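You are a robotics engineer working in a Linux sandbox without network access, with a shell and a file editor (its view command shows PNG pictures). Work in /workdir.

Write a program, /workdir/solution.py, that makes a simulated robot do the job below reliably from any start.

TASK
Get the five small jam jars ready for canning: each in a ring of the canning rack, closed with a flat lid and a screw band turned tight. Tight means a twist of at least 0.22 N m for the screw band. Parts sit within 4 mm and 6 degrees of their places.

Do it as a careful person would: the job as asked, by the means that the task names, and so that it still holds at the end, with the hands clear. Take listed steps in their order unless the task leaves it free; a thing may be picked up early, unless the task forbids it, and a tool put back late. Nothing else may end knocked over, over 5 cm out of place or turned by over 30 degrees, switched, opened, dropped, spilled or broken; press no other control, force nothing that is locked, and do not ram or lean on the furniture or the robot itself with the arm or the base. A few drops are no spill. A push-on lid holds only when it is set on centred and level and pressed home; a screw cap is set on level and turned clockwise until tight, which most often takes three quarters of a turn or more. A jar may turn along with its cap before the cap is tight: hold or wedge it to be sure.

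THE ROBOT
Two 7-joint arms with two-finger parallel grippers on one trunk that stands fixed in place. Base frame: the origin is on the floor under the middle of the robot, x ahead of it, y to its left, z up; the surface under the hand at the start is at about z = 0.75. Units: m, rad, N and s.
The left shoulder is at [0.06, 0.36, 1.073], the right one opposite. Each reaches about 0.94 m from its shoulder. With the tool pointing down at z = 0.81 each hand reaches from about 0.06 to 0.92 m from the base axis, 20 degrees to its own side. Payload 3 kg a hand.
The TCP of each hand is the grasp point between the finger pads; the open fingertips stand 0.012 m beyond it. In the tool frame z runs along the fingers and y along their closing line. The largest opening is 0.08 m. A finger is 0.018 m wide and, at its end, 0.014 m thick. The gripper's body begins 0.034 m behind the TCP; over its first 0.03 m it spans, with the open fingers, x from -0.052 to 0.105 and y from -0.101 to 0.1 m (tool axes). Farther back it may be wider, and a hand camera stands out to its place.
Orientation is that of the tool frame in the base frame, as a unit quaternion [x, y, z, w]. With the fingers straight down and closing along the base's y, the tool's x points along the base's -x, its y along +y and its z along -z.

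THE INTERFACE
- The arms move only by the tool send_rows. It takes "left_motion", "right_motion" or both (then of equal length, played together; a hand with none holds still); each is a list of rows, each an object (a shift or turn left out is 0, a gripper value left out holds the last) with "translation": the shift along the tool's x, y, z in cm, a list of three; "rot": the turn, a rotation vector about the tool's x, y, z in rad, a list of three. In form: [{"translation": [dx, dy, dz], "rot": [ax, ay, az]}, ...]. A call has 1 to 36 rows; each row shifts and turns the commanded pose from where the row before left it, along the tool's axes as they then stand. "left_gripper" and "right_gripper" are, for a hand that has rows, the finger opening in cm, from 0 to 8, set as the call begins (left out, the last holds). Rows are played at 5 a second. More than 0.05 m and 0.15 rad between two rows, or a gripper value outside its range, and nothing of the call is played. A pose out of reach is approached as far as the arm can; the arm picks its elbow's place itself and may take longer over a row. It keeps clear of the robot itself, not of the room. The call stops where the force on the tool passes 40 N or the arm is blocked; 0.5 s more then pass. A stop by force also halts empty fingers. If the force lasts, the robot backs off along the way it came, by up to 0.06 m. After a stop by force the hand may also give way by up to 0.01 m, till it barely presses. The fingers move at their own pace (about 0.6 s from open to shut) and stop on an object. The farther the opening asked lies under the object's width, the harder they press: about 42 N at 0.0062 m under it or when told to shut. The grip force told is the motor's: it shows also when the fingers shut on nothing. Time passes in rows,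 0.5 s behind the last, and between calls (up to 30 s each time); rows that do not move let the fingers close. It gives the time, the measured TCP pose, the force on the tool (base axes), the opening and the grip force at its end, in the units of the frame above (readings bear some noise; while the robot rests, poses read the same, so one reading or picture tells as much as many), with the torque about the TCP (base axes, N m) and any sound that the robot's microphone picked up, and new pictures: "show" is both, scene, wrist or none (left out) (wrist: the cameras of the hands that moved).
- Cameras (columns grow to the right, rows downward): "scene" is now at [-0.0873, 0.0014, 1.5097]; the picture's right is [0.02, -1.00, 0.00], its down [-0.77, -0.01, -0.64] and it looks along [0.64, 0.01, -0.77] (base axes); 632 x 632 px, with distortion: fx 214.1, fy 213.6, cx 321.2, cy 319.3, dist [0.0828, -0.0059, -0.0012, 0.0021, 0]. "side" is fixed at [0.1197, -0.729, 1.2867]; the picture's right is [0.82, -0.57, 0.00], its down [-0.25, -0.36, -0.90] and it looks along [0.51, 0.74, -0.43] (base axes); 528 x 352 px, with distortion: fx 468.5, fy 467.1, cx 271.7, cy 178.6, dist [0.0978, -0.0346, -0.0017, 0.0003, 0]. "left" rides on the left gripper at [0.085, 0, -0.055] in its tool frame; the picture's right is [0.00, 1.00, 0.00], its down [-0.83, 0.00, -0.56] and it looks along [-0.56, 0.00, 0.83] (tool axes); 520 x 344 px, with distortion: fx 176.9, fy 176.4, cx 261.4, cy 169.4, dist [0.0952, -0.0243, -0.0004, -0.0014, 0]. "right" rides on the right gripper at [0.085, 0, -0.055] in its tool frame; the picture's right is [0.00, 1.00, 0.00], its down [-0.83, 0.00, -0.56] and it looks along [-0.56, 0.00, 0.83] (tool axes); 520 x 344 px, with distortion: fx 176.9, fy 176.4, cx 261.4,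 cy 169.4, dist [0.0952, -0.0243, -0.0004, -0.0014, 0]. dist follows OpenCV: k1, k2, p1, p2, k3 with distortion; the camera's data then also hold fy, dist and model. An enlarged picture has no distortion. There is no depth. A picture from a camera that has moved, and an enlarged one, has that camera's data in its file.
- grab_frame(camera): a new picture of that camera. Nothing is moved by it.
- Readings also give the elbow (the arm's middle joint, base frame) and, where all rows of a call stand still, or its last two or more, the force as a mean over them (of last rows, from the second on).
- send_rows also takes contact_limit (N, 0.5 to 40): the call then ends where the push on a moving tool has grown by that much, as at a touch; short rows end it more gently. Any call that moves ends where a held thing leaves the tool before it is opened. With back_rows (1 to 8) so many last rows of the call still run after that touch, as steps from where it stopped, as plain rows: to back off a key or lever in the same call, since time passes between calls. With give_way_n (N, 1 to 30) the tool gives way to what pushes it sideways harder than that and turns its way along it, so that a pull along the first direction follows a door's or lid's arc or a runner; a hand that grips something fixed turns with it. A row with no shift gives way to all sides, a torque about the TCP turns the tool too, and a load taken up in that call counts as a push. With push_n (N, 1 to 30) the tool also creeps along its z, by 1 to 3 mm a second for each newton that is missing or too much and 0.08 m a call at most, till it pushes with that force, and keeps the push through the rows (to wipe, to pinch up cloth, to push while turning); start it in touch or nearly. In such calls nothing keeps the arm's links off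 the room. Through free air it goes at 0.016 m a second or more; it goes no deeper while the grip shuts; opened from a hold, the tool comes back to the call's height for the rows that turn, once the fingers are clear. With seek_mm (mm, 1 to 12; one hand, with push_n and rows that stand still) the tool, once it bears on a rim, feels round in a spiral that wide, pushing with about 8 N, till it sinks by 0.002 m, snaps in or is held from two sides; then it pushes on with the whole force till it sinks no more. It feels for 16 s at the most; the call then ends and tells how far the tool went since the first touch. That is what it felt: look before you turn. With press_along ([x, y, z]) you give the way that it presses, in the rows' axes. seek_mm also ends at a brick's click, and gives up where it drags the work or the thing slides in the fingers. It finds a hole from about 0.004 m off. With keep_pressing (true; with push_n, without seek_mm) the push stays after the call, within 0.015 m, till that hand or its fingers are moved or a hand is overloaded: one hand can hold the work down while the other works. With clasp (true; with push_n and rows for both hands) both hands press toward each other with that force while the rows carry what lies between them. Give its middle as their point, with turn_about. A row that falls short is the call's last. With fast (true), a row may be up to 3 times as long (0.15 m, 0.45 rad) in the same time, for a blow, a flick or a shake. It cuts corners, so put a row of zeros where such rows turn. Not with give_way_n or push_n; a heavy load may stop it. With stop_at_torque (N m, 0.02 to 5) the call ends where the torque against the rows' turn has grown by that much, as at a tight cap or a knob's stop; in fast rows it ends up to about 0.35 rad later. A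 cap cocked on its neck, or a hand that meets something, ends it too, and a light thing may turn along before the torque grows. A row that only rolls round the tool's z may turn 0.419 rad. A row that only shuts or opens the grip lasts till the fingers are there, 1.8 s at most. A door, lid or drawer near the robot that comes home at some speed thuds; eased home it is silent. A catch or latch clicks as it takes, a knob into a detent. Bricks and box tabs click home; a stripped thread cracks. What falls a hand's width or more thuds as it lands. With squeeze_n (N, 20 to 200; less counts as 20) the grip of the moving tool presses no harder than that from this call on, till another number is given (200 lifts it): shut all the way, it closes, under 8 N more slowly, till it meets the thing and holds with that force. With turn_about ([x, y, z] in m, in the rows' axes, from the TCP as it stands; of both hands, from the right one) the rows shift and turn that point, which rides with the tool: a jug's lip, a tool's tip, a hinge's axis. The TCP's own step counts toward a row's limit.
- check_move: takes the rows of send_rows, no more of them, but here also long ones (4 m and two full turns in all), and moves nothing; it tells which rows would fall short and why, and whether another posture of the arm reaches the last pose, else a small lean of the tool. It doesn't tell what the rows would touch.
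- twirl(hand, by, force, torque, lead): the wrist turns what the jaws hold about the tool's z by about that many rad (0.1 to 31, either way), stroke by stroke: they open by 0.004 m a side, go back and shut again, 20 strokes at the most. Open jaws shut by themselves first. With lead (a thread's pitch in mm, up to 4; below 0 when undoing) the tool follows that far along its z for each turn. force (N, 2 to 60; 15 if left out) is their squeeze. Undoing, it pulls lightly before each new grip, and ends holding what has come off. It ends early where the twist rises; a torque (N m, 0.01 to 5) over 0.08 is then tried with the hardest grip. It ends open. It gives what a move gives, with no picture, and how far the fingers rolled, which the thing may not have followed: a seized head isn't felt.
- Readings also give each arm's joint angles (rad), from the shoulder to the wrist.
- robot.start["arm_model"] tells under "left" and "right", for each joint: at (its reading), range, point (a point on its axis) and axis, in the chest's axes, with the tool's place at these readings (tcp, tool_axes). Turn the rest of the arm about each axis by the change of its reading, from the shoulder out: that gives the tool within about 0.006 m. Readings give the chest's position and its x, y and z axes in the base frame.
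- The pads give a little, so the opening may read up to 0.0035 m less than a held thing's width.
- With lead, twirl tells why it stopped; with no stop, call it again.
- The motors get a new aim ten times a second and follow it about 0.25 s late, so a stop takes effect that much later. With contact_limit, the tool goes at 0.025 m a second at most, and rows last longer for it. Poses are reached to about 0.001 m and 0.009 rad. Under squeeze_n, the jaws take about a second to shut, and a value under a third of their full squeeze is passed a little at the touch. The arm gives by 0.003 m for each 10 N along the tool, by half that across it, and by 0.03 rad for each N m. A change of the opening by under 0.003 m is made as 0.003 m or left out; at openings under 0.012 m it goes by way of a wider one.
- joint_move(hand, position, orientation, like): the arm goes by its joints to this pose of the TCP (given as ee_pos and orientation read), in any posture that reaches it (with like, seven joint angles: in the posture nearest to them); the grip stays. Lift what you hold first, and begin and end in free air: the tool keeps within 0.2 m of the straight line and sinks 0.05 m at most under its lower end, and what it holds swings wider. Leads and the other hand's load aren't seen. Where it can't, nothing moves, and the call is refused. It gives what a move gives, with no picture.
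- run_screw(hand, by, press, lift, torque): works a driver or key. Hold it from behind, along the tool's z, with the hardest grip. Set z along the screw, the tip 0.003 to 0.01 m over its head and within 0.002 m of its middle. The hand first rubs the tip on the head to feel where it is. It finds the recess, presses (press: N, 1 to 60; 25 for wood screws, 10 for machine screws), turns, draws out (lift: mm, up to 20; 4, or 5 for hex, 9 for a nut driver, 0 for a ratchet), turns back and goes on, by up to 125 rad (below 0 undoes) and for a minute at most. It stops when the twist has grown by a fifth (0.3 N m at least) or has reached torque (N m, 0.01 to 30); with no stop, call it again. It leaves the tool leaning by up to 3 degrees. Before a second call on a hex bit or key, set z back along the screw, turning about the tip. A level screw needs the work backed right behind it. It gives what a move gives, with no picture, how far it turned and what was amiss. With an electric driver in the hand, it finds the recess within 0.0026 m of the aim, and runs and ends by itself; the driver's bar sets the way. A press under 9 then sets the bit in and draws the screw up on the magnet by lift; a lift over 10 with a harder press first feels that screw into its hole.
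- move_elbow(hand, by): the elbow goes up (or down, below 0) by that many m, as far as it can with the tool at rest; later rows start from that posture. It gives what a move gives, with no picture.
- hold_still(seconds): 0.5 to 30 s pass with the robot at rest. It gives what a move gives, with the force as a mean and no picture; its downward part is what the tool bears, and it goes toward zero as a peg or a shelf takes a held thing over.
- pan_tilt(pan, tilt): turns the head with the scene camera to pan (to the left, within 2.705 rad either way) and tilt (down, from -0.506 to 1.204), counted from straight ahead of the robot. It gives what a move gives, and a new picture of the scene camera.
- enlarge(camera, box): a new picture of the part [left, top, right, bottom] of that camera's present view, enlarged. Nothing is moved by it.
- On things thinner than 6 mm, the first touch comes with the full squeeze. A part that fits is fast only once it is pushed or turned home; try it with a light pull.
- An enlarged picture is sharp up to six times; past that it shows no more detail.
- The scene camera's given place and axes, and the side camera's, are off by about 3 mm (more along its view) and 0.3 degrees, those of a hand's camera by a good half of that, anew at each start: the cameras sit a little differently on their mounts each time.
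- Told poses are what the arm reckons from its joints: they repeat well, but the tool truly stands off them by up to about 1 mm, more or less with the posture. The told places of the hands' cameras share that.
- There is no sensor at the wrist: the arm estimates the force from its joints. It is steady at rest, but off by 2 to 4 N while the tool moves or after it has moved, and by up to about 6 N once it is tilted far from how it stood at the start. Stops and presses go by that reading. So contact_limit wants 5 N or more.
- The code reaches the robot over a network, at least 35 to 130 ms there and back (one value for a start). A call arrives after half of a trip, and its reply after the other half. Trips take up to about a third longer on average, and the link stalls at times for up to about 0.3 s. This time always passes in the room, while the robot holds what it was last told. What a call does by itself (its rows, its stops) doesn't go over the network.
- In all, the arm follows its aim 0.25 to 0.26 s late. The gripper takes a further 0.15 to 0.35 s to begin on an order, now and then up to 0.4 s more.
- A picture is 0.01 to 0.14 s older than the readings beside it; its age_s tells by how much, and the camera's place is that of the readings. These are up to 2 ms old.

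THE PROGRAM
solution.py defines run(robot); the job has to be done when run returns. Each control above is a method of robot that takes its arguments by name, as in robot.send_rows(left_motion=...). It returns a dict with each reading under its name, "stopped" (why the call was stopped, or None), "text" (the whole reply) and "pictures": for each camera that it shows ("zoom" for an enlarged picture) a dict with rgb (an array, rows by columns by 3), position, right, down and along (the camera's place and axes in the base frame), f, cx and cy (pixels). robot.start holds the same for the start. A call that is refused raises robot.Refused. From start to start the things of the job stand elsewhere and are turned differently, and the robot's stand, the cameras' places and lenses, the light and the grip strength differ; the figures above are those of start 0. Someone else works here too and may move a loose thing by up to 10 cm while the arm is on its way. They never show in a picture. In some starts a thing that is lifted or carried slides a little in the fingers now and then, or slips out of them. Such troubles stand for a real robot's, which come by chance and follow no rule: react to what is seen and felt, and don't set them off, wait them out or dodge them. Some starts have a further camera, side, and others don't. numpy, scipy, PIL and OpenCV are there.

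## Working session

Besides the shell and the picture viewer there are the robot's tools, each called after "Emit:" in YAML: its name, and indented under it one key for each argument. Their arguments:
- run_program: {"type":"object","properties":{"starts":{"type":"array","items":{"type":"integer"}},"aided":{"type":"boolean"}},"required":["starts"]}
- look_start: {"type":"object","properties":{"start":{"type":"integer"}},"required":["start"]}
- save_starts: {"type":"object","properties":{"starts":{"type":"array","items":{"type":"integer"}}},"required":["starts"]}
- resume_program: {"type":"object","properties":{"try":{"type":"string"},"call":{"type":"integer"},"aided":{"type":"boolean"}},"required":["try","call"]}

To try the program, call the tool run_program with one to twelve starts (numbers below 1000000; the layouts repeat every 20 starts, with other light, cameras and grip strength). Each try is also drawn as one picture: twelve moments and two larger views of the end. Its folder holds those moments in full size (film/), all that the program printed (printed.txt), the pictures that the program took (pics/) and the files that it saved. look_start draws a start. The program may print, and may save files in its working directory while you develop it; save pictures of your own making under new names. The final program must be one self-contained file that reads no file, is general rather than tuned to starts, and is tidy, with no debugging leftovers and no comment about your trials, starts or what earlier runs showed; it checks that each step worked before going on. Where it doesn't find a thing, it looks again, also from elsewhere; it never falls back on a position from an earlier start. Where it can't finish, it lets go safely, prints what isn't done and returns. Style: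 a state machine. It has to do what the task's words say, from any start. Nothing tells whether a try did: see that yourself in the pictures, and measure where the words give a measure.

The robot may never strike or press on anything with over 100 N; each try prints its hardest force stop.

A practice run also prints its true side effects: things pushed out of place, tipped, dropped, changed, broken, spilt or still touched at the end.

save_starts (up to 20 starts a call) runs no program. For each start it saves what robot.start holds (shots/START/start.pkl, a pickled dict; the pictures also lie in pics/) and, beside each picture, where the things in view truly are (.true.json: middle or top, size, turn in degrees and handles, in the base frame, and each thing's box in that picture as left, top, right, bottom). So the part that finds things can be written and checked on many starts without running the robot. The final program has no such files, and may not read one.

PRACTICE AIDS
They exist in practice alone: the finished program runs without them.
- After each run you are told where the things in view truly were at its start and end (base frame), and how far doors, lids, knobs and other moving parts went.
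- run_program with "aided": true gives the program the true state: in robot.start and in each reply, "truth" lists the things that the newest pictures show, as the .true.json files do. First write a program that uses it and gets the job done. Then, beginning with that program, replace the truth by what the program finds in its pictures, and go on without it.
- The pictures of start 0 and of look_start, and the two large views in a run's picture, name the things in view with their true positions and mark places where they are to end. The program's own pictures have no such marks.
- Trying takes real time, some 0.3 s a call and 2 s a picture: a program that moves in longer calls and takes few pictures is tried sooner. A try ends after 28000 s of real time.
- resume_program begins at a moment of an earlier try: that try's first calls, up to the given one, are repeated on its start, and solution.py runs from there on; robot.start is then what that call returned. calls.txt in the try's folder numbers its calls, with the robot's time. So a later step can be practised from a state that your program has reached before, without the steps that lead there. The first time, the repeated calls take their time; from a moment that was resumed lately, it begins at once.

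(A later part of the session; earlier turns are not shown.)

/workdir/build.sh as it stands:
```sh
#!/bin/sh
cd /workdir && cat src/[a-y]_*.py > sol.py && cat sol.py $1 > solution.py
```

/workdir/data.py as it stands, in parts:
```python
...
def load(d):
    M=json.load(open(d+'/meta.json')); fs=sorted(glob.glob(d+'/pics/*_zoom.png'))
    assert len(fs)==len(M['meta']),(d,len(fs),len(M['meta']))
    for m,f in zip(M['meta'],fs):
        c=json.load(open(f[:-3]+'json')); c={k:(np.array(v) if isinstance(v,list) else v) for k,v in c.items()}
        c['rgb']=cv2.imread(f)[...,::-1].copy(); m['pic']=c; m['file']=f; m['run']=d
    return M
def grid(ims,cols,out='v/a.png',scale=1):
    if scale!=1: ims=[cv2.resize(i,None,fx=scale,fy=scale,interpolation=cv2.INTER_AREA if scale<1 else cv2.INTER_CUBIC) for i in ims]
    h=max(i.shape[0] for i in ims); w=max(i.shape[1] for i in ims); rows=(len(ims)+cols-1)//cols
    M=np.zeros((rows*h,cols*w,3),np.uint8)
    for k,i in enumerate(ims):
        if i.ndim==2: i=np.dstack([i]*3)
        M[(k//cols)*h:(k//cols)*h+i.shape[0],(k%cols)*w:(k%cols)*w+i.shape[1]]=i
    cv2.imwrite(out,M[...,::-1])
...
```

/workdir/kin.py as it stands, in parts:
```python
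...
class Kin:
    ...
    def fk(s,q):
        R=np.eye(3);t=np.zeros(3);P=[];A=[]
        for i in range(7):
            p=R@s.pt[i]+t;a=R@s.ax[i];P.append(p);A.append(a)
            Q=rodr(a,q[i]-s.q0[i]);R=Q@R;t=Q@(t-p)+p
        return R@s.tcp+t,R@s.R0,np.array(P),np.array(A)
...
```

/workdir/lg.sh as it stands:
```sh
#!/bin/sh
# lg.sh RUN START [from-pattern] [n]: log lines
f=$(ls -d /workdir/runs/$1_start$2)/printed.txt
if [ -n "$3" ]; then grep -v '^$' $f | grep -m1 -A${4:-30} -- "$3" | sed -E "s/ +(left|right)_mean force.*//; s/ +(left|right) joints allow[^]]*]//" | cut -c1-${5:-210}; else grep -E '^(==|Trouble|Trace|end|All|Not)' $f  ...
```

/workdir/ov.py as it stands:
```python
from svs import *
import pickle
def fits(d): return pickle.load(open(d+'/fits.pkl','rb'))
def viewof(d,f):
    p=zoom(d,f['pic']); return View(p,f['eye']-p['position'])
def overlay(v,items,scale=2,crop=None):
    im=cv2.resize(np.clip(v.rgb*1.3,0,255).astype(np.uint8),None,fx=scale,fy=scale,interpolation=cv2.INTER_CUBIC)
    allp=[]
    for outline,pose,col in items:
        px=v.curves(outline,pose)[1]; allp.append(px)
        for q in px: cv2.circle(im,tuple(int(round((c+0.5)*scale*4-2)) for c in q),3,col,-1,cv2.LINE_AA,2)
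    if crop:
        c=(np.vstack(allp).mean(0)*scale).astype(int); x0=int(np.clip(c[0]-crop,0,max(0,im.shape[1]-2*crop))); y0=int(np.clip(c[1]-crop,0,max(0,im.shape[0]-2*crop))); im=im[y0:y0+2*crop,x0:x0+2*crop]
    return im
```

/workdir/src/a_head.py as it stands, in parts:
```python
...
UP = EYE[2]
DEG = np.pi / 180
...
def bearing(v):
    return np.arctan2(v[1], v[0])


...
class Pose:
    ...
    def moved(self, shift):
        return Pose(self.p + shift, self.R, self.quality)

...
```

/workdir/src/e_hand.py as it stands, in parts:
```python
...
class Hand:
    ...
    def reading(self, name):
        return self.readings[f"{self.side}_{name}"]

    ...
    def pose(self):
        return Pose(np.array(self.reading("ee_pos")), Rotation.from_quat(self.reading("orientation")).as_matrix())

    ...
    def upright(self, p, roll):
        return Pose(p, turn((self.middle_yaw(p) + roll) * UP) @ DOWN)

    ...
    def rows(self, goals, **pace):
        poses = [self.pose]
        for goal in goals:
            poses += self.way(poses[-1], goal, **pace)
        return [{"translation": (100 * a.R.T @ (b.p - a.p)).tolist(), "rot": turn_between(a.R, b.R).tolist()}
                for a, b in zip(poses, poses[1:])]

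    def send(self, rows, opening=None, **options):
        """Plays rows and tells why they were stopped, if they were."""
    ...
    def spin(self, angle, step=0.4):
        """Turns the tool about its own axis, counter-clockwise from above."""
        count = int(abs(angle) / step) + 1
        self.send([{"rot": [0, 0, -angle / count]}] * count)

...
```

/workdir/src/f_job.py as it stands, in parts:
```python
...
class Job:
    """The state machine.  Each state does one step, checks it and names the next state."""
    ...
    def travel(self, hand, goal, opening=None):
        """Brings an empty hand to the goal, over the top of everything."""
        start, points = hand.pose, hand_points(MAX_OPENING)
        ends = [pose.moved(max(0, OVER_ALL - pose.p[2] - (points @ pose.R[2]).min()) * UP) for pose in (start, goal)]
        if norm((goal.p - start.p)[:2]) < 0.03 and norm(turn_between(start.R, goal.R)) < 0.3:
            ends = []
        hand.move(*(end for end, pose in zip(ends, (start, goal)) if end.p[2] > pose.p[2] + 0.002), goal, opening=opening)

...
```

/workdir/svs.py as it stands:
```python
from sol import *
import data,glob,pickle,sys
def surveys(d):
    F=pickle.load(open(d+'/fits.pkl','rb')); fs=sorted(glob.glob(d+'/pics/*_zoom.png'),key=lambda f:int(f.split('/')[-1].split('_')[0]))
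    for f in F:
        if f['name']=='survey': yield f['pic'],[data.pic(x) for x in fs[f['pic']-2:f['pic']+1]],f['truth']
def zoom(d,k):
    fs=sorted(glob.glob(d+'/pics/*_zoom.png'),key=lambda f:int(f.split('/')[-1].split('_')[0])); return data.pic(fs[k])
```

View /workdir/v/a.png

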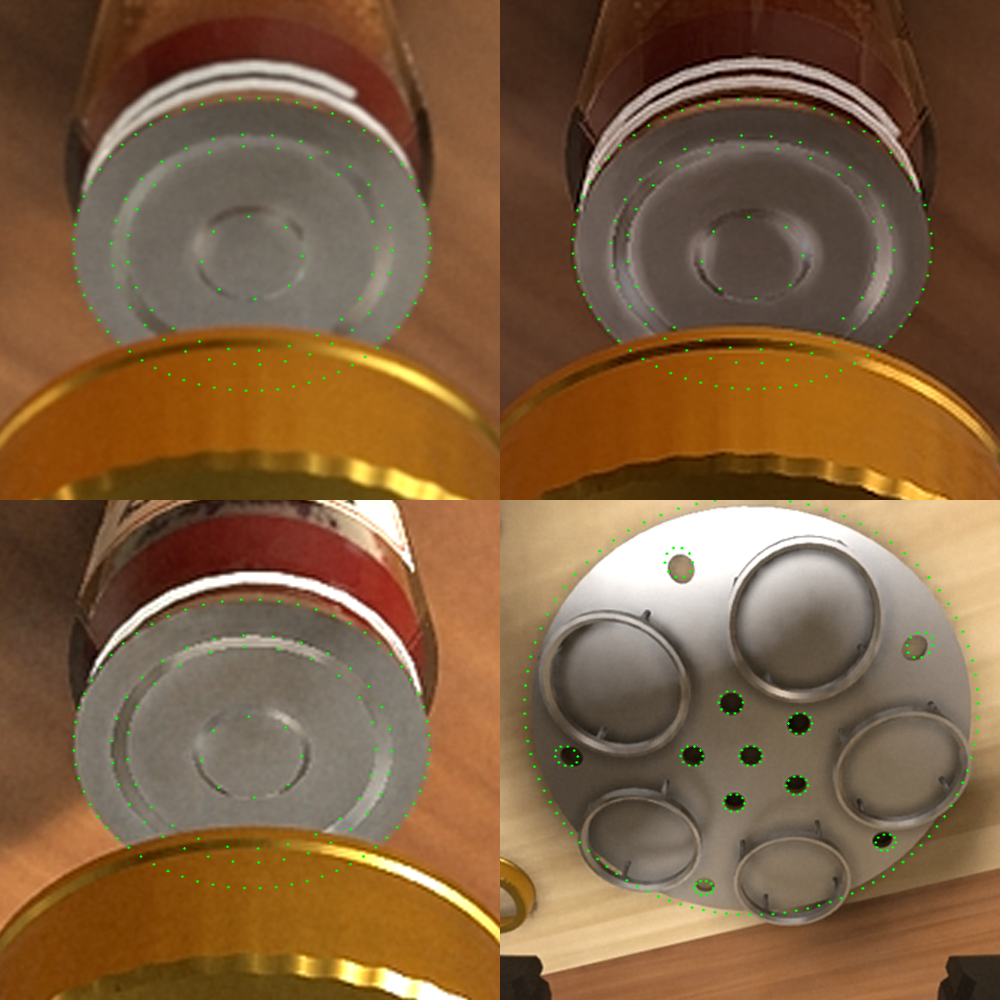

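```bash
cd /workdir && ./lg.sh 014 64 '== rack #324' 24 150; ./lg.sh 014 64 '== rack #367' 12 150;  ./lg.sh 014 68 '== rack #318' 8 150; ./lg.sh 014 76 '== rack #107' 34 150
```

```text
== rack #324 t579
  plan closed jar right tilt0 roll-50 cost0.65 stretch0.703
    #325 t584 l n20  p[319.,579.8,1000.7] F[0.0, -0.1, -0.9] w80.0 q7 -0.69
    #326 joint_move left
    #327 t588 r n13 gripper=8.0 p[674.7,10.4,937.3] F[-0.4, 0.0, 1.3] w80.0 q7 0.32  right hand out of reach, approached as far as the arm can: row 11
Trouble: the right hand did not get through: None
== let_go #327 t588
    #328 t589 l n1 gripper=8.0 p[319.7,580.5,999.7] F[0.3, 0.8, -0.1] w80.0 q7 -0.49
    #329 t590 l n3  p[319.9,579.9,1050.1] F[-0.6, 0.6, -1.7] w80.0 q7 -0.49
    #330 t591 r n1 gripper=8.0 p[674.8,9.9,937.5] F[-0.6, 0.0, 1.2] w80.0 q7 0.32
    #331 t592 r n3  p[675.5,8.8,950.6] F[0.0, 0.5, 1.6] w80.0 q7 0.31  right hand out of reach, approached as far as the arm can: row 2 (row 2: joint 
== survey #331 t592
    #332 t593 l n3  p[319.4,580.5,1000.] F[-0.9, -0.5, 0.0] w80.0 q7 -0.50
    #333 t597 r n17  p[319.3,-579.4,1000.2] F[0.8, 0.0, 0.5] w80.0 q7 0.18
    #334 joint_move right
  survey pic50 rack[758.2,39.1] q0.44 racked2 C:(41,-4 q50) O:(84,24 q70) (85,34 q73) B:(86,-29 q43) (79,-38 q66) l:(59,-35 q83) (60,-28 q83)
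== fetch_jar #337 t600
== screw #337 t600
    #338 t610 r n31 gripper=6.6 p[408.6,-44.,864.3] F[-0.7, 1.1, 0.9] w66.0 q7 -3.22
  fit pic51 band_top q0.61 p[410.1,-43.,813.9] tilt[-0.  -0.1] err [0.1,1.,1.4] truetilt 0
    #340 t612 r n1 gripper=6.6 p[410.2,-42.8,850.3] F[0.2, 1.0, 2.3] w66.0 q7 -3.28
    #341 t613 r n6 contact_limit=7.0 p[410.6,-43.,828.7] F[-0.3, -0.1, 2.3] w66.0 q7 -3.32
    #342 t615 r n1 gripper=0.0 p[410.7,-43.2,828.9] F[-0.6, -0.8, 2.0] w53.9 q7 -3.31
    #343 t620 r n21 push_n=10.0 p[410.1,-43.,825.9] F[-2.5, -0.7, 11.5] w53.9 q7 -0.78
    #344 t620 r n1  p[410.,-43.2,826.] F[-0.7, 1.2, 1.1] w53.9 q7 -0.78
== rack #367 t654
  plan closed jar right tilt0 roll-50 cost0.65 stretch0.703
    #368 t659 l n20  p[319.3,580.,1000.6] F[-0.1, -0.8, -1.7] w80.0 q7 -0.68
    #369 joint_move left
    #370 t664 r n13 gripper=8.0 p[723.4,17.8,949.3] F[-1.3, 0.2, 1.5] w80.0 q7 -0.25
  fit pic53 rack_plate q0.69 p[759.5,39.6,763.3] tilt[-0. -0.] err [-0.5,0.6,1.3] truetilt 0
  plan closed jar right tilt0 roll-47 cost0.20 stretch0.387
    #372 t666 r n9 gripper=6.8 p[410.7,-41.3,896.6] F[1.5, -1.4, 0.6] w68.0 q7 -0.19
  fit pic54 closed q0.56 p[409.7,-42.6,752.1] tilt[ 0.3 -0.2] err [-0.9,-0.8,2.1] truetilt 0
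  plan closed jar right tilt0 roll-47 cost0.19 stretch0.387
    #374 t668 r n3 gripper=6.8 p[410.1,-43.3,850.2] F[-1.2, 0.3, 0.5] w68.0 q7 -0.38
    #375 t670 r n6 contact_limit=7.0 p[410.6,-42.8,826.5] F[-0.5, -2.3, 0.1] w68.0 q7 -0.43
    #376 t672 r n1 gripper=0.0 p[410.7,-42.9,826.3] F[-0.5, -2.2, 0.2] w54.0 q7 -0.43
== rack #318 t613
  plan closed jar right tilt-24 roll-41 cost1.41 stretch0.699
    #319 t618 l n20  p[319.5,580.5,999.1] F[-1.7, -0.7, 1.1] w80.0 q7 -0.68
    #320 joint_move left
    #321 t622 r n13 gripper=8.0 p[747.8,54.,943.6] F[0.6, -0.6, -1.2] w80.0 q7 -0.24  right hand out of reach, approached as far as the arm can: row 1
Trouble: the right hand did not get through: None
== let_go #321 t622
    #322 t623 l n1 gripper=8.0 p[320.1,580.1,1000.2] F[-0.5, 0.5, 0.4] w80.0 q7 -0.50
    #323 t624 l n3  p[319.6,580.1,1050.1] F[0.2, 1.0, -0.5] w80.0 q7 -0.50
== rack #107 t205
  plan closed jar left tilt-8 roll49 cost0.99 stretch0.688
    #108 t209 r n17  p[319.4,-580.6,1000.] F[0.4, 0.0, -1.1] w68.0 q7 -0.19
    #109 joint_move right
    #110 t215 l n21  p[424.9,-46.8,874.4] F[-1.5, -2.9, 3.1] w79.8 q7 -1.76
  fit pic18 closed q0.53 p[423.1,-46.1,746.4] tilt[-0. -0.] err [-0.9,-0.1,-3.6] truetilt 0
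    #112 t222 l n27  p[422.4,-46.4,873.5] F[-1.3, -1.1, 2.6] w79.8 q7 1.42
  fit pic19 closed q0.62 p[425.6,-47.1,746.7] tilt[ 0. -0.] err [1.6,-1.1,-3.3] truetilt 0
  calib left [-1.3,-0.4,3.5]
    #114 t224 l n9 gripper=8.0 p[683.2,54.9,950.4] F[-2.5, 0.3, 2.5] w79.8 q7 0.46
  fit pic20 rack_plate q0.65 p[717.7,42.3,762.] tilt[-0. -0.] err [0.7,0.3,0.] truetilt 0
  plan closed jar left tilt-8 roll53 cost0.76 stretch0.434
    #116 t227 l n8 gripper=6.8 p[417.2,-39.8,897.] F[-1.0, 0.2, 2.1] w67.8 q7 0.90
  fit pic21 closed q0.59 p[423.4,-46.2,750.7] tilt[ 0.3 -0.4] err [-0.2,-0.7,0.7] truetilt 0
  plan closed jar left tilt-8 roll53 cost0.76 stretch0.433
    #118 t228 l n3 gripper=6.8 p[421.4,-45.4,849.1] F[0.3, -1.0, 3.8] w67.8 q7 0.95
    #119 t230 l n6 contact_limit=7.0 p[423.5,-47.1,825.8] F[-0.1, -2.1, 1.1] w67.8 q7 0.99
    #120 t232 l n1 gripper=0.0 p[423.9,-46.8,826.] F[0.3, -0.9, 3.6] w54.1 q7 0.99
    #121 t233 l n3  p[423.2,-46.2,850.8] F[-2.1, -1.8, -0.5] w54.1 q7 0.96
  plan closed jar left tilt-8 roll49 cost0.94 stretch0.685
    #122 t237 l n16  p[760.5,29.9,872.9] F[-0.1, -2.0, -1.9] w54.1 q7 0.56  left hand out of reach, approached as far as the arm can: row 14 (row 14: 
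Trouble: the left hand did not get through: None
== let_go #122 t237
    #123 t238 l n36 contact_limit=7.0 p[760.5,29.9,862.8] F[-0.1, -1.8, 0.2] w54.1 q7 0.56 stopped in row 5 (left hand): TOUCH, as far along as the to
    #124 t240 l n36 contact_limit=7.0 p[760.8,29.8,862.8] F[-1.1, -1.5, -0.8] w54.1 q7 0.56 stopped in row 3 (left hand): TOUCH, as far along as the t
    #125 t241 l n1 gripper=8.0 p[760.8,29.8,862.8] F[-1.3, -2.5, 1.1] w80.0 q7 0.56
    #126 t242 l n3  p[753.7,33.1,912.5] F[-0.9, -1.1, 0.0] w80.0 q7 0.57
    #127 t243 r n1 gripper=8.0 p[320.,-580.3,1000.3] F[-0.5, 0.1, -1.1] w80.0 q7 -0.41
    #128 t244 r n3  p[320.2,-579.8,1049.9] F[0.3, -0.8, -1.5] w80.0 q7 -0.41
== survey #128 t244
    #129 t248 l n17  p[320.7,581.2,1000.6] F[-1.9, -2.8, 0.8] w80.0 q7 0.18
    #130 joint_move left
    #131 t252 r n3  p[319.7,-580.7,1000.3] F[0.1, 0.4, -0.3] w80.0 q7 -0.42
  survey pic24 rack[719.5,36.9] q0.45 racked1 O:(63,44 q72) (79,37 q67) (78,20 q72) (78,48 q0) B:(78,-44 q65) (77,-17 q63) (65,-43 q70) (67,-33 q65) l
== fetch_jar #134 t252
```

```bash
cd /workdir && ./lg.sh 014 72 '== fetch_jar #222' 30 150; ./lg.sh 014 72 '== rack #539' 32 150; grep -n 'send_rows' runs/014_start72/calls.txt | sed -n 1,2p | cut -c1-300
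```

```text
== fetch_jar #222 t391
  plan open jar left tilt0 roll40 cost0.28 stretch0.539
    #223 t399 l n12 gripper=7.4 p[681.5,305.6,906.5] F[-0.4, -0.3, 1.0] w74.0 q7 -0.10
  fit pic35 jar_mouth q0.68 p[677.7,303.2,760.7] tilt[-0.1 -0.7] err [0.7,0.8,-1.3] truetilt 0
  plan open jar left tilt0 roll40 cost0.27 stretch0.535
    #225 t402 l n3 gripper=7.4 p[678.5,301.6,857.3] F[-1.3, 0.8, 0.6] w74.0 q7 -0.08
    #226 t404 l n11 contact_limit=7.0 p[677.4,301.8,812.3] F[-1.5, 1.5, 2.0] w74.0 q7 -0.09
    #227 t406 l n1 gripper=0.0 p[677.5,302.3,812.6] F[-1.4, 1.6, 1.7] w55.1 q7 -0.09
    #228 t407 l n3  p[676.9,302.3,838.2] F[-1.6, 0.4, -1.6] w55.1 q7 -0.09
  plan open jar left tilt0 roll45 cost0.64 stretch0.457
    #229 t412 l n18  p[416.3,-51.7,823.7] F[2.7, 7.1, 24.6] w46.4 q7 0.14
Trouble: the left hand did not get through: None
== let_go #229 t412
    #230 t413 l n36 contact_limit=7.0 p[416.6,-52.,823.5] F[-2.3, 0.1, 2.0] w46.4 q7 0.13 stopped in row 3 (left hand): TOUCH, as far along as the too
    #231 t414 l n1 gripper=8.0 p[417.2,-52.1,823.3] F[-1.8, -0.2, -0.3] w79.4 q7 0.13
    #232 t415 l n3  p[416.3,-51.3,872.7] F[-1.5, -0.5, -0.6] w79.4 q7 0.09
    #233 t416 r n1 gripper=8.0 p[320.1,-580.,1000.1] F[0.8, -0.5, -0.1] w79.9 q7 -0.48
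    #234 t417 r n3  p[319.2,-579.4,1050.4] F[0.1, -1.0, -2.8] w79.9 q7 -0.48
== survey #234 t417
    #235 t421 l n17  p[320.7,580.2,1001.2] F[-0.7, 1.0, 0.6] w79.4 q7 -0.49
    #236 t422 r n3  p[319.8,-580.7,999.8] F[0.4, -0.5, 0.3] w79.9 q7 -0.48
  survey pic38 rack[763.8,-2.3] q0.37 racked2 O:(42,-6 q71) (63,39 q77) (84,28 q72) B:(86,-44 q39) (74,-37 q60) (74,-50 q55) l:(61,-40 q69) (61,-25 q7
== fetch_jar #239 t422
== put_lid #239 t422
  plan lid right tilt0 roll3 cost0.32 stretch0.479
    #240 t430 r n13 gripper=6.2 p[606.9,-243.7,860.7] F[0.5, -1.1, -0.4] w62.1 q7 -0.87
  fit pic39 lid_top q0.46 p[606.2,-247.8,779.9] tilt[-1.4 -0.4] err [0.1,-0.8,0.9] truetilt 0
  plan lid right tilt0 roll13 cost0.26 stretch0.476
    #242 t431 r n3 gripper=6.2 p[606.2,-247.7,811.9] F[1.2, 0.7, 0.7] w62.1 q7 -1.03
    #243 t433 r n6 contact_limit=7.0 p[606.4,-247.6,789.9] F[0.5, 0.9, 0.4] w62.1 q7 -1.02
    #244 t435 r n1 gripper=0.0 p[606.4,-248.5,790.2] F[0.4, 1.3, 0.1] w45.9 q7 -1.03
== rack #539 t949
  plan closed jar right tilt0 roll-37 cost0.35 stretch0.671
    #540 t954 l n20  p[320.7,580.4,1000.1] F[-0.5, 0.0, 0.8] w79.7 q7 -0.72
    #541 joint_move left
    #542 t958 r n14 gripper=8.0 p[711.7,-21.3,944.6] F[1.1, -0.2, -1.9] w79.9 q7 0.42  right hand out of reach, approached as far as the arm can: row 
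Trouble: the right hand did not get through: None
== let_go #542 t958
    #543 t959 l n1 gripper=8.0 p[319.6,580.3,999.9] F[-0.6, 1.4, 0.1] w79.7 q7 -0.50
    #544 t960 l n3  p[319.9,580.,1049.9] F[-0.7, -0.1, -0.3] w79.7 q7 -0.50
    #545 t961 r n1 gripper=8.0 p[711.6,-21.2,944.7] F[1.6, -0.5, -1.8] w79.9 q7 0.42
    #546 t962 r n3  p[712.5,-23.5,957.3] F[1.9, -0.7, -2.4] w79.9 q7 0.42  right hand out of reach, approached as far as the arm can: row 2 (row 2: jo
== survey #546 t962
    #547 t963 l n3  p[319.7,580.5,1000.3] F[-1.8, 0.1, 1.4] w79.7 q7 -0.50
    #548 t968 r n17  p[322.3,-581.,999.5] F[0.6, 0.4, -1.7] w79.9 q7 0.18
    #549 joint_move right
  survey pic83 rack[764.4,-2.4] q0.30 racked4 C:(41,-5 q43)
== fetch_jar #552 t971
== screw #552 t971
    #553 t980 r n31 gripper=6.6 p[412.,-51.5,863.7] F[1.1, -0.3, -0.5] w65.9 q7 -3.23
  fit pic84 band_top q0.63 p[410.7,-51.6,813.8] tilt[-0.4 -0.1] err [0.7,0.4,1.3] truetilt 0
    #555 t981 r n1 gripper=6.6 p[411.,-50.9,851.1] F[0.6, -0.6, -0.7] w65.9 q7 -3.25
    #556 t983 r n6 contact_limit=7.0 p[410.6,-52.1,829.] F[0.5, 0.4, 0.3] w65.9 q7 -3.31
    #557 t985 r n1 gripper=0.0 p[410.5,-52.,829.] F[0.7, 0.7, -0.2] w54.0 q7 -3.31
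    #558 t989 r n20 push_n=10.0 p[410.1,-51.2,826.3] F[-2.8, -1.0, 9.7] w54.0 q7 -0.84
    #559 t990 r n1  p[410.,-51.1,826.6] F[-0.8, -0.1, 2.4] w54.0 q7 -0.82
    #560 t991 r n1 gripper=6.6 p[411.,-51.1,826.2] F[0.5, -0.8, -2.2] w65.9 q7 -0.83
== tighten #560 t991
    #561 t992 r n1 gripper=6.6 p[410.5,-51.8,862.6] F[1.8, -0.4, -2.6] w65.9 q7 -0.70
    #562 t993 r n3  p[410.5,-51.8,862.3] F[1.2, 0.1, -1.6] w65.9 q7 -1.64
    #563 t994 r n1 gripper=6.6 p[410.8,-52.,862.3] F[2.0, -0.4, -0.9] w65.9 q7 -1.64
  fit pic85 band_top q0.66 p[410.7,-51.9,813.3] tilt[-0.3 -0.2] err [0.6,-0.9,0.8] truetilt 0
    #565 t999 l n20 gripper=8.0 p[423.1,86.7,881.4] F[-1.3, 1.5, -2.4] w79.7 q7 -2.88
    #566 t1000 r n1 gripper=6.8 p[411.3,-51.8,849.5] F[1.3, -0.1, -0.3] w69.1 q7 -1.69
1:1 2.8 s send_rows
2:2 5.5 s send_rows
```

```bash
cd /workdir && grep -h -o "#[0-9]* t[0-9]* [lr] n[0-9]*.\{0,14\} p\[[^]]*\].*hand out of reach, approached as far as the arm can=.*" runs/014_start*/printed.txt | sed -E 's/ F\[.*q7 / q7 /; s/(left|right) hand out of reach, approached as far as the arm can:[^=]*=/ => /; s/ +(left|right) joints allow.*//' | cut -c1-260 | head -14; python3 - <<'EOF'
import pickle,numpy as np
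np.set_printoptions(precision=3,suppress=True,linewidth=200)
s=pickle.load(open('/workdir/shots/0/start.pkl','rb'))
from kin import *
for h in ('left','right'):
    k=Kin(s,h); x,R,P,A=k.fk(np.zeros(7)); print(h,x,R.round(2).tolist()); print(np.c_[P,A,k.lo,k.hi])
EOF
```

```text
#280 t509 r n35 push_n=10.0 p[409.4,-46.3,831.3] q7 2.06   => row 35 (row 35: joint 1, 7 at its end (1 is at the shoulder); short by 0.0 m and 0.035 rad)
#290 t527 r n35 push_n=10.0 p[410.1,-44.8,827.4] q7 2.09   => row 35 (row 35: joint 1, 7 at its end (1 is at the shoulder); short by 0.0 m and 0.052 rad)
#327 t588 r n13 gripper=8.0 p[674.7,10.4,937.3] q7 0.32   => row 11 (row 11: joint 1 at its end (1 is at the shoulder); short by 0.01 m and 0.052 rad)
#331 t592 r n3  p[675.5,8.8,950.6] q7 0.31   => row 2 (row 2: joint 1 at its end (1 is at the shoulder); short by 0.025 m and 0.0 rad)
#321 t622 r n13 gripper=8.0 p[747.8,54.,943.6] q7 -0.24   => row 12 (row 12: the arm is stretched; short by 0.017 m and 0.07 rad)
#325 t628 r n3  p[745.5,53.5,973.1] q7 -0.20   => row 2 (row 2: the arm is stretched; short by 0.009 m and 0.0 rad)
#366 t704 r n13 gripper=8.0 p[747.2,54.,939.9] q7 -0.23   => row 12 (row 12: the arm is stretched; short by 0.018 m and 0.07 rad)
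#370 t708 r n3  p[745.8,52.4,961.] q7 -0.22   => row 2 (row 2: the arm is stretched; short by 0.017 m and 0.0 rad)
#408 t782 r n13 gripper=8.0 p[747.3,55.2,940.8] q7 -0.22   => row 12 (row 12: the arm is stretched; short by 0.018 m and 0.07 rad)
#412 t786 r n3  p[744.7,54.4,961.9] q7 -0.22   => row 2 (row 2: the arm is stretched; short by 0.017 m and 0.0 rad)
#451 t861 r n13 gripper=8.0 p[747.8,53.4,940.9] q7 -0.21   => row 12 (row 12: the arm is stretched; short by 0.018 m and 0.07 rad)
#455 t866 r n3  p[746.1,52.3,970.3] q7 -0.21   => row 2 (row 2: the arm is stretched; short by 0.009 m and 0.0 rad)
#493 t942 r n13 gripper=8.0 p[746.7,56.1,943.1] q7 -0.22   => row 12 (row 12: the arm is stretched; short by 0.017 m and 0.07 rad)
#497 t947 r n3  p[745.7,54.1,964.] q7 -0.21   => row 2 (row 2: the arm is stretched; short by 0.017 m and 0.0 rad)
left [-0.028  0.36   1.98 ] [[1.0, -0.0, 0.0], [0.0, 1.0, -0.0], [-0.0, 0.0, 1.0]]
[[ 0.06   0.36   1.073  0.     0.    -1.    -2.862  2.862]
 [ 0.06   0.36   1.073  0.     1.     0.    -1.728  1.728]
 [ 0.06   0.36   1.389 -0.    -0.    -1.    -2.862  2.862]
 [ 0.143  0.36   1.389 -0.     1.    -0.     0.105  3.037]
 [ 0.06   0.36   1.773  0.    -0.    -1.    -2.862  2.862]
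 [ 0.06   0.36   1.773 -0.     1.     0.    -0.576  3.124]
 [-0.028  0.36   1.88  -0.     0.    -1.    -3.648  2.077]]
right [-0.028 -0.36   1.98 ] [[1.0, 0.0, 0.0], [-0.0, 1.0, 0.0], [-0.0, -0.0, 1.0]]
[[ 0.06  -0.36   1.073  0.     0.     1.    -2.862  2.862]
 [ 0.06  -0.36   1.073 -0.     1.     0.    -1.728  1.728]
 [ 0.06  -0.36   1.389 -0.    -0.     1.    -2.862  2.862]
 [ 0.143 -0.36   1.389 -0.     1.     0.     0.105  3.037]
 [ 0.06  -0.36   1.773 -0.    -0.     1.    -2.862  2.862]
 [ 0.06  -0.36   1.773  0.     1.     0.    -0.576  3.124]
 [-0.028 -0.36   1.88   0.     0.     1.    -3.648  2.077]]
```

```bash
cd /workdir && cat > t7.py <<'EOF'

np.set_printoptions(precision=2, suppress=True, linewidth=200)
def run(robot):
    J = Job(robot)
    def q(h, tag): print(tag, h.side[0], np.array(h.reading('joint angles')), h.pose.p, round(J.readings['time_s']), [k[:30]+str(v)[:90] for k, v in J.readings.items() if 'out of reach' in k])
    def like(h, pose): return [-h.sign * bearing(pose.p - h.shoulder), 0, 0, 2, 0, 1, -np.pi / 4 + h.sign * h.roll(pose)]
    def jm(h, pose):
        J.readings.update(robot.joint_move(hand=h.side, position=pose.p.tolist(), like=like(h, pose), orientation=Rotation.from_matrix(pose.R).as_quat().tolist()))
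    for h in J.hands:
        J.travel(h, h.home); q(h, 'home')
    W = np.array([0.41, -0.05, 0.88])
    for h in J.hands:
        for mode in ('rows', 'jm'):
            for roll in (-90, 0, 135):
                try:
                    g = h.upright(W, roll * DEG * -h.sign)
                    if mode == 'jm': jm(h, g.moved(0.06 * UP)); q(h, ' high')
                    J.travel(h, g); q(h, f'{mode} work roll{roll}')
                    if roll == 135:
                        h.spin(h.sign * 270 * DEG); q(h, ' spun')
                        h.spin(-h.sign * 270 * DEG); q(h, ' back')
                    J.travel(h, h.upright(np.array([0.75, 0.03 * h.sign, 0.89]), h.sign * 45 * DEG)); q(h, ' far')
                    J.travel(h, h.upright(W, 0)); q(h, ' work')
                except Trouble as t: q(h, str(t))
                J.readings = J.readings
                for k in [k for k in J.readings if 'out of reach' in k]: del J.readings[k]
                h.send(h.rows([h.pose.moved(0.06 * UP)])); jm(h, h.home); q(h, 'home')
    print('\n' * 4000)
EOF
./build.sh t7.py
```

```text
(no output)
```

Emit:
run_program:
  starts: [5]
  aided: true

```text
start 5: the program ran to its end; ended at 227 s after 75 calls; force stops 0; side effects: none; picture: runs/015_start5/film.png
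truly, at the start (base frame, m): canning rack middle [0.693, 0.004, 0.774], turned -89.0 degrees; small jam jar middle [0.775, 0.172, 0.799], turned 1.0 degrees; flat lid middle [0.538, -0.09, 0.781], turned -89.0 degrees; small jam jar middle [0.756, 0.276, 0.799], turned 161.0 degrees; flat lid middle [0.539, -0.165, 0.781], turned -89.0 degrees; small jam jar middle [0.51, 0.265, 0.799], turned 22.0 degrees; flat lid middle [0.54, -0.24, 0.781], turned -89.0 degrees; small jam jar middle [0.624, 0.17, 0.799], turned 154.0 degrees; flat lid middle [0.541, -0.315, 0.781], turned -89.0 degrees; small jam jar middle [0.632, 0.385, 0.799], turned -147.0 degrees; flat lid middle [0.542, -0.39, 0.781], turned -89.0 degrees; screw band middle [0.771, -0.185, 0.769], turned -89.0 degrees; screw band middle [0.785, -0.288, 0.769], turned 97.0 degrees; screw band middle [0.644, -0.465, 0.757], turned 154.0 degrees; screw band middle [0.646, -0.201, 0.769], turned 32.0 degrees; screw band middle [0.696, -0.375, 0.769], turned -8.0 degrees
truly, at the end (base frame, m): canning rack middle [0.693, 0.004, 0.774], turned -89.0 degrees; small jam jar middle [0.775, 0.172, 0.799], turned 1.0 degrees; flat lid middle [0.538, -0.09, 0.781], turned -89.0 degrees; small jam jar middle [0.756, 0.276, 0.799], turned 161.0 degrees; flat lid middle [0.539, -0.165, 0.781], turned -89.0 degrees; small jam jar middle [0.51, 0.265, 0.799], turned 22.0 degrees; flat lid middle [0.54, -0.24, 0.781], turned -89.0 degrees; small jam jar middle [0.624, 0.17, 0.799], turned 154.0 degrees; flat lid middle [0.541, -0.315, 0.781], turned -89.0 degrees; small jam jar middle [0.632, 0.385, 0.799], turned -147.0 degrees; flat lid middle [0.542, -0.39, 0.781], turned -89.0 degrees; screw band middle [0.771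, -0.185, 0.769], turned -89.0 degrees; screw band middle [0.785, -0.288, 0.769], turned 97.0 degrees; screw band middle [0.644, -0.465, 0.757], turned 154.0 degrees; screw band middle [0.646, -0.201, 0.769], turned 32.0 degrees; screw band middle [0.696, -0.375, 0.769], turned -8.0 degrees
```

```bash
cd /workdir && grep -v '^$' runs/015_start5/printed.txt | cut -c1-230
```

```text
home l [-0.28 -0.61 -0.44  2.8  -0.31  0.93 -0.46] [0.32 0.58 1.  ] 4 []
home r [-0.34 -0.6  -0.39  2.81 -0.27  0.92 -0.5 ] [ 0.32 -0.58  1.  ] 7 []
rows work roll-90 l [ 0.46  0.29  0.39  2.25 -0.19  0.63  0.92] [ 0.41 -0.05  0.88] 11 []
 far l [ 0.26  0.92  0.29  1.16 -0.26  1.09  0.1 ] [0.75 0.03 0.89] 13 []
 work l [ 0.2   0.35  0.65  2.25 -0.35  0.64 -0.54] [ 0.41 -0.05  0.88] 16 []
home l [ 0.04 -0.74 -0.76  2.78 -0.57  1.02 -0.26] [0.32 0.58 1.  ] 20 []
rows work roll0 l [ 1.18  0.29 -0.3   2.26  0.15  0.62 -0.89] [ 0.41 -0.05  0.88] 24 []
 far l [ 0.73  0.96 -0.45  1.15  0.41  1.12 -0.18] [0.75 0.03 0.89] 27 []
 work l [ 1.16  0.29 -0.28  2.26  0.14  0.61 -0.89] [ 0.41 -0.05  0.88] 30 []
home l [ 0.03 -0.74 -0.76  2.78 -0.57  1.02 -0.26] [0.32 0.58 1.  ] 35 []
rows work roll135 l [ 1.61  0.38 -0.74  2.24  0.42  0.67 -3.44] [ 0.41 -0.05  0.88] 42 []
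 spun l [ 2.14  0.98 -1.35  2.17  1.15  1.09  0.85] [ 0.41 -0.05  0.88] 45 []
 back l [ 1.63  0.38 -0.76  2.24  0.43  0.67 -3.45] [ 0.41 -0.05  0.88] 48 []
 far l [ 1.01  1.2  -1.06  1.11  0.99  1.32 -0.36] [0.75 0.03 0.89] 55 []
 work l [ 2.02  0.67 -1.17  2.21  0.87  0.83 -1.37] [ 0.41 -0.05  0.88] 58 []
home l [ 0.03 -0.73 -0.75  2.78 -0.56  1.02 -0.27] [0.32 0.58 1.  ] 63 []
 high l [ 1.05  0.15 -0.18  2.24  0.04  0.74  0.76] [ 0.41 -0.05  0.94] 66 []
jm work roll-90 l [ 1.02  0.28 -0.16  2.26  0.08  0.61  0.73] [ 0.41 -0.05  0.88] 67 []
 far l [ 0.55  0.91 -0.15  1.15  0.13  1.09 -0.06] [0.75 0.03 0.89] 69 []
 work l [ 0.69  0.27  0.17  2.26 -0.07  0.61 -0.74] [ 0.41 -0.05  0.88] 72 []
home l [ 0.04 -0.73 -0.76  2.77 -0.57  1.03 -0.26] [0.32 0.58 1.  ] 76 []
 high l [ 0.8   0.15  0.06  2.24 -0.02  0.74 -0.78] [ 0.41 -0.05  0.94] 79 []
jm work roll0 l [ 0.8   0.27  0.06  2.26 -0.03  0.61 -0.76] [ 0.41 -0.05  0.88] 81 []
 far l [ 0.58  0.92 -0.2   1.15  0.18  1.09 -0.08] [0.75 0.03 0.89] 84 []
 work l [ 0.8   0.27  0.06  2.26 -0.02  0.61 -0.77] [ 0.41 -0.05  0.88] 87 []
home l [ 0.04 -0.74 -0.76  2.78 -0.57  1.03 -0.26] [0.32 0.58 1.  ] 90 []
 high l [ 0.71  0.16  0.16  2.24 -0.04  0.75 -3.11] [ 0.41 -0.05  0.94] 95 []
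jm work roll135 l [ 0.7   0.27  0.16  2.26 -0.07  0.61 -3.09] [ 0.41 -0.05  0.88] 96 []
 spun l [ 1.33  0.3  -0.46  2.26  0.24  0.62  1.4 ] [ 0.41 -0.05  0.88] 100 []
 back l [ 0.64  0.28  0.22  2.26 -0.1   0.61 -3.08] [ 0.41 -0.05  0.88] 103 []
 far l [ 0.71  0.94 -0.43  1.17  0.39  1.11 -0.16] [0.75 0.03 0.89] 109 []
 work l [ 1.11  0.28 -0.24  2.26  0.11  0.61 -0.87] [ 0.41 -0.05  0.88] 112 []
home l [ 0.03 -0.74 -0.76  2.78 -0.57  1.03 -0.26] [0.32 0.58 1.  ] 116 []
rows work roll-90 r [ 0.28  0.12  0.43  2.51 -0.1   0.53  0.86] [ 0.41 -0.05  0.88] 120 []
 far r [ 0.25  0.94  0.32  1.14 -0.28  1.11  0.12] [ 0.75 -0.03  0.89] 123 []
 work r [-0.    0.15  0.7   2.5  -0.2   0.53 -0.65] [ 0.41 -0.05  0.88] 125 []
home r [ 0.03 -0.74 -0.76  2.78 -0.58  1.02 -0.25] [ 0.32 -0.58  1.  ] 130 []
rows work roll0 r [ 1.15  0.11 -0.41  2.52  0.1   0.53 -0.86] [ 0.41 -0.05  0.88] 133 []
 far r [ 0.76  0.98 -0.52  1.13  0.46  1.14 -0.2 ] [ 0.75 -0.03  0.89] 136 []
 work r [ 1.16  0.11 -0.42  2.52  0.09  0.53 -0.86] [ 0.41 -0.05  0.88] 138 []
home r [ 0.03 -0.74 -0.76  2.78 -0.57  1.02 -0.26] [ 0.32 -0.58  1.  ] 142 []
rows work roll135 r [ 2.64 -0.31 -1.97  2.48 -0.51  0.61 -2.77] [ 0.41 -0.05  0.88] 149 []
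 spun r [ 2.86 -0.2  -2.17  2.5  -0.32  0.56  1.8 ] [ 0.41 -0.05  0.88] 152 []
 back r [ 2.37 -1.04 -1.66  2.4  -1.25  1.13 -2.34] [ 0.41 -0.05  0.88] 155 []
the right hand did not get through: None r [ 2.86 -1.54 -1.56  1.23 -1.54  1.59  0.3 ] [ 0.73 -0.03  0.89] 161 ['right hand out of reach, approrow 26 (row 26: joint 1 at its end (1 is at the shoulder); short by 0.012 m and 0.122 r
home r [ 0.04 -0.74 -0.76  2.78 -0.57  1.03 -0.26] [ 0.32 -0.58  1.  ] 168 ['right hand out of reach, approrow 2 (row 2: joint 1 at its end (1 is at the shoulder); short by 0.019 m and 0.0 rad)']
 high r [ 0.7  -0.04  0.02  2.49  0.    0.68  0.79] [ 0.41 -0.05  0.94] 171 ['right hand out of reach, approrow 2 (row 2: joint 1 at its end (1 is at the shoulder); short by 0.019 m and 0.0 rad)']
jm work roll-90 r [ 0.7   0.11  0.03  2.51 -0.01  0.53  0.79] [ 0.41 -0.05  0.88] 173 ['right hand out of reach, approrow 2 (row 2: joint 1 at its end (1 is at the shoulder); short by 0.019 m and 0.0 rad)']
 far r [ 0.42  0.91  0.04  1.15 -0.04  1.09  0.02] [ 0.75 -0.03  0.89] 175 ['right hand out of reach, approrow 2 (row 2: joint 1 at its end (1 is at the shoulder); short by 0.019 m and 0.0 rad)']
 work r [ 0.38  0.11  0.34  2.52 -0.09  0.51 -0.73] [ 0.41 -0.05  0.88] 178 ['right hand out of reach, approrow 2 (row 2: joint 1 at its end (1 is at the shoulder); short by 0.019 m and 0.0 rad)']
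home r [-1.43 -0.73  0.75  2.78  0.57  1.02 -1.15] [ 0.32 -0.58  1.  ] 183 []
 high r [ 0.66 -0.03  0.07  2.48 -0.    0.69 -0.78] [ 0.41 -0.05  0.94] 187 []
jm work roll0 r [ 0.65  0.11  0.07  2.51 -0.01  0.52 -0.78] [ 0.41 -0.05  0.88] 188 []
 far r [ 0.56  0.92 -0.18  1.14  0.16  1.1  -0.07] [ 0.75 -0.03  0.89] 191 []
 work r [ 0.7   0.1   0.02  2.52  0.01  0.51 -0.81] [ 0.41 -0.05  0.88] 193 []
home r [-1.44 -0.73  0.75  2.78  0.56  1.02 -1.15] [ 0.32 -0.58  1.  ] 199 []
 high r [ 1.04 -0.04 -0.32  2.49 -0.02  0.69 -3.13] [ 0.41 -0.05  0.94] 204 []
jm work roll135 r [ 1.14  0.12 -0.41  2.51  0.1   0.53 -3.21] [ 0.41 -0.05  0.88] 205 []
 spun r [ 1.68  0.19 -0.92  2.5   0.28  0.54  1.37] [ 0.41 -0.05  0.88] 208 []
 back r [ 1.12  0.12 -0.38  2.51  0.08  0.52 -3.2 ] [ 0.41 -0.05  0.88] 212 []
 far r [ 0.89  1.06 -0.75  1.13  0.69  1.21 -0.28] [ 0.75 -0.03  0.89] 218 []
 work r [ 1.67  0.18 -0.92  2.5   0.29  0.55 -1.  ] [ 0.41 -0.05  0.88] 221 []
home r [ 0.04 -0.74 -0.76  2.78 -0.57  1.03 -0.25] [ 0.32 -0.58  1.  ] 227 []
```

```bash
cd /workdir && cat > slips.py <<'EOF'
import re,glob,sys,numpy as np
for d in sorted(sum([glob.glob(f'runs/{r}_start*') for r in sys.argv[1:]],[])):
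    out=[]; w={'l':None,'r':None}; st=''
    for l in open(d+'/printed.txt'):
        if l.startswith('=='): st=l.split()[1]
        m=re.match(r'\s+inhand (.*) p\[(.*?)\] was\[(.*?)\] tilt\[(.*?)\]',l)
        if m:
            a,b=(np.array([float(x) for x in m[k].split(',')]) for k in (2,3)); t=np.array([float(x) for x in m[4].split()])
            if np.abs(a-b).max()>3 or np.abs(t).max()>3: out.append(f'{st} {m[1]} d{(a-b).round(1)} t{t[:2]}')
        m=re.match(r'\s+#(\d+) t\d+ ([lr]) n\d+ (.*?) ?p\[.*? w([\d.]+)',l)
        if m:
            h=m[2]; x=float(m[4])
            if 'gripper=0.0' in m[3]: w[h]=x
            elif 'gripper=' in m[3]: w[h]=None
            elif w[h] is not None and abs(x-w[h])>0.8: out.append(f'{st} #{m[1]} w{w[h]}->{x}'); w[h]=x
    print(d[5:],*out,sep='\n   ')
EOF
python3 slips.py 012 013 014; ./lg.sh 014 62 '== fetch_jar #508' 26 130 | grep -v '^    #'
```

```text
012_start60
012_start61
012_start65
013_start60
013_start61
013_start65
014_start62
   tighten #229 w54.5->53.5
014_start64
014_start68
   rack closed jar d[-3.4  7.3 -0.2] t[ 1.5 -5.3]
014_start70
014_start71
014_start72
   fetch_jar #229 w55.1->46.4
014_start76
014_start79
== fetch_jar #508 t905
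  plan open jar left tilt0 roll48 cost0.32 stretch0.625
  fit pic83 jar_mouth q0.16 p[707.6,558.2,767.6] tilt[ 8.6 -2.1] err [-31.9,-3.2,27.2] truetilt 90
  fit pic83 jar_mouth q0.19 p[744.2,577.8,760.3] tilt[-19.6 -16.1] err [-13.4,7.4,16.5] truetilt 90
  fit pic83 jar_side q0.54 p[739.8,522.9,778.7] tilt[ 6.9 56.9] err [-0.7,-0.4,1.7] truetilt 90
  plan open jar left tilt60 roll-71 cost1.99 stretch0.666
  fit pic84 jar_mouth q0.49 p[736.1,561.8,768.3] tilt[-0.6 -2.5] err [-9.3,0.2,28.3] truetilt 90
  fit pic84 jar_mouth q0.56 p[743.8,570.2,769.9] tilt[-2.7 -2.8] err [-2.9,8.4,29.8] truetilt 90
  plan open jar left tilt0 roll-72 cost0.31 stretch0.625
  fit pic85 jar_mouth q0.16 p[747.1,574.9,745.5] tilt[-0.1  9.2] err [2.,20.8,5.] truetilt 90
  fit pic85 jar_mouth q0.23 p[743.5,576.6,751.4] tilt[  1.2 -13.4] err [-0.8,8.,10.4] truetilt 90
  fit pic85 jar_side q0.59 p[741.1,525.2,777.6] tilt[ 6.5 56.9] err [0.3,2.,0.6] truetilt 90
  plan open jar left tilt60 roll-70 cost1.79 stretch0.679
  fit pic86 jar_mouth q0.53 p[745.7,580.7,771.4] tilt[-1.2 -1.4] err [-0.1,19.8,31.3] truetilt 90
  fit pic86 jar_mouth q0.54 p[748.4,556.5,765.2] tilt[-3. -4.] err [1.5,-6.1,25.1] truetilt 90
  fit pic86 jar_side q0.46 p[741.,523.2,777.] tilt[ 6.4 56.9] err [0.2,-0.1,0.] truetilt 90
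  plan open jar left tilt0 roll-71 cost0.31 stretch0.625
Trouble: the open jar does not show the same twice
== let_go #516 t932
```

```bash
cd /workdir && ./lg.sh 014 68 '== rack' 200 170 | grep -B12 -A8 'inhand closed jar p\[-3' | head -5;  grep -B8 -A8 -E 'inhand closed jar p\[-?[3-9]' runs/014_start68/printed.txt | sed -E "s/ +(left|right)_mean force.*//; s/ +(left|right) joints allow[^]]*]//" | cut -c1-170 | head -20; python3 -c "
from ov import *
ims=[]
d='runs/014_start62'
for k in (83,84):
    f=[f for f in fits(d) if f['pic']==k][-1]; v=viewof(d,f)
    ims.append(overlay(v,[({'jar_side':jar_side,'jar_mouth':jar_mouth}[f['name']],Pose(*f['res']),(0,255,0))],1))
d='runs/014_start68'
for f in fits(d):
    if f['name']=='closed' and f['res'][0][2]>0.78 and Pose(*f['res']).tilt>3*DEG:
        v=viewof(d,f); ims.append(overlay(v,[(closed_top,Pose(*f['res']),(0,255,0))],1))
data.grid(ims,2)
"
```

```text
  plan closed jar left tilt32 roll-128 cost1.15 stretch0.378
    #108 t214 l n3 gripper=6.8 p[400.7,-44.8,845.5] F[0.2, 0.9, 0.5] w67.8 q7 -3.22
    #109 t216 l n6 contact_limit=7.0 p[413.5,-52.,825.9] F[0.4, 1.2, 0.2] w67.8 q7 -3.17
    #110 t217 l n1 gripper=0.0 p[413.,-51.9,826.1] F[1.2, 1.7, 0.5] w54.3 q7 -3.17
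    #111 t219 l n3  p[413.,-52.2,851.5] F[1.2, 0.0, -3.0] w54.3 q7 -3.21
  plan closed jar left tilt32 roll-127 cost1.47 stretch0.694
    #112 t223 l n20  p[883.8,86.1,873.1] F[-0.3, 2.2, -2.4] w54.0 q7 -3.09
  fit pic18 closed q0.47 p[879.2,79.7,795.8] tilt[3.  4.8] err [-1.1,-0.4,-1.5] truetilt 6
  inhand closed jar p[-43.6,7.3,63.8] was[-40.2,0.,64.] tilt[ 1.5 -5.3  1.3]
    #114 t225 l n1  p[885.8,84.2,868.4] F[1.1, 0.9, -2.2] w54.0 q7 -3.02
    #115 t225 l n1  p[885.2,84.1,868.] F[0.4, 2.1, -1.8] w54.0 q7 -3.02
    #116 t228 l n9 contact_limit=7.0 p[885.,85.5,842.9] F[1.1, 2.4, 3.9] w54.0 q7 -3.01
    #117 t230 l n1 gripper=6.8 p[885.1,85.5,843.1] F[1.6, 1.3, 0.5] w67.8 q7 -3.01
    #118 t231 l n1  p[862.6,86.2,872.2] F[1.5, 0.5, 1.2] w67.8 q7 -3.02
== survey #118 t231
    #119 t238 l n32  p[319.2,577.8,1005.8] F[-0.4, 0.5, 1.2] w67.8 q7 -0.22
    #120 joint_move left
```

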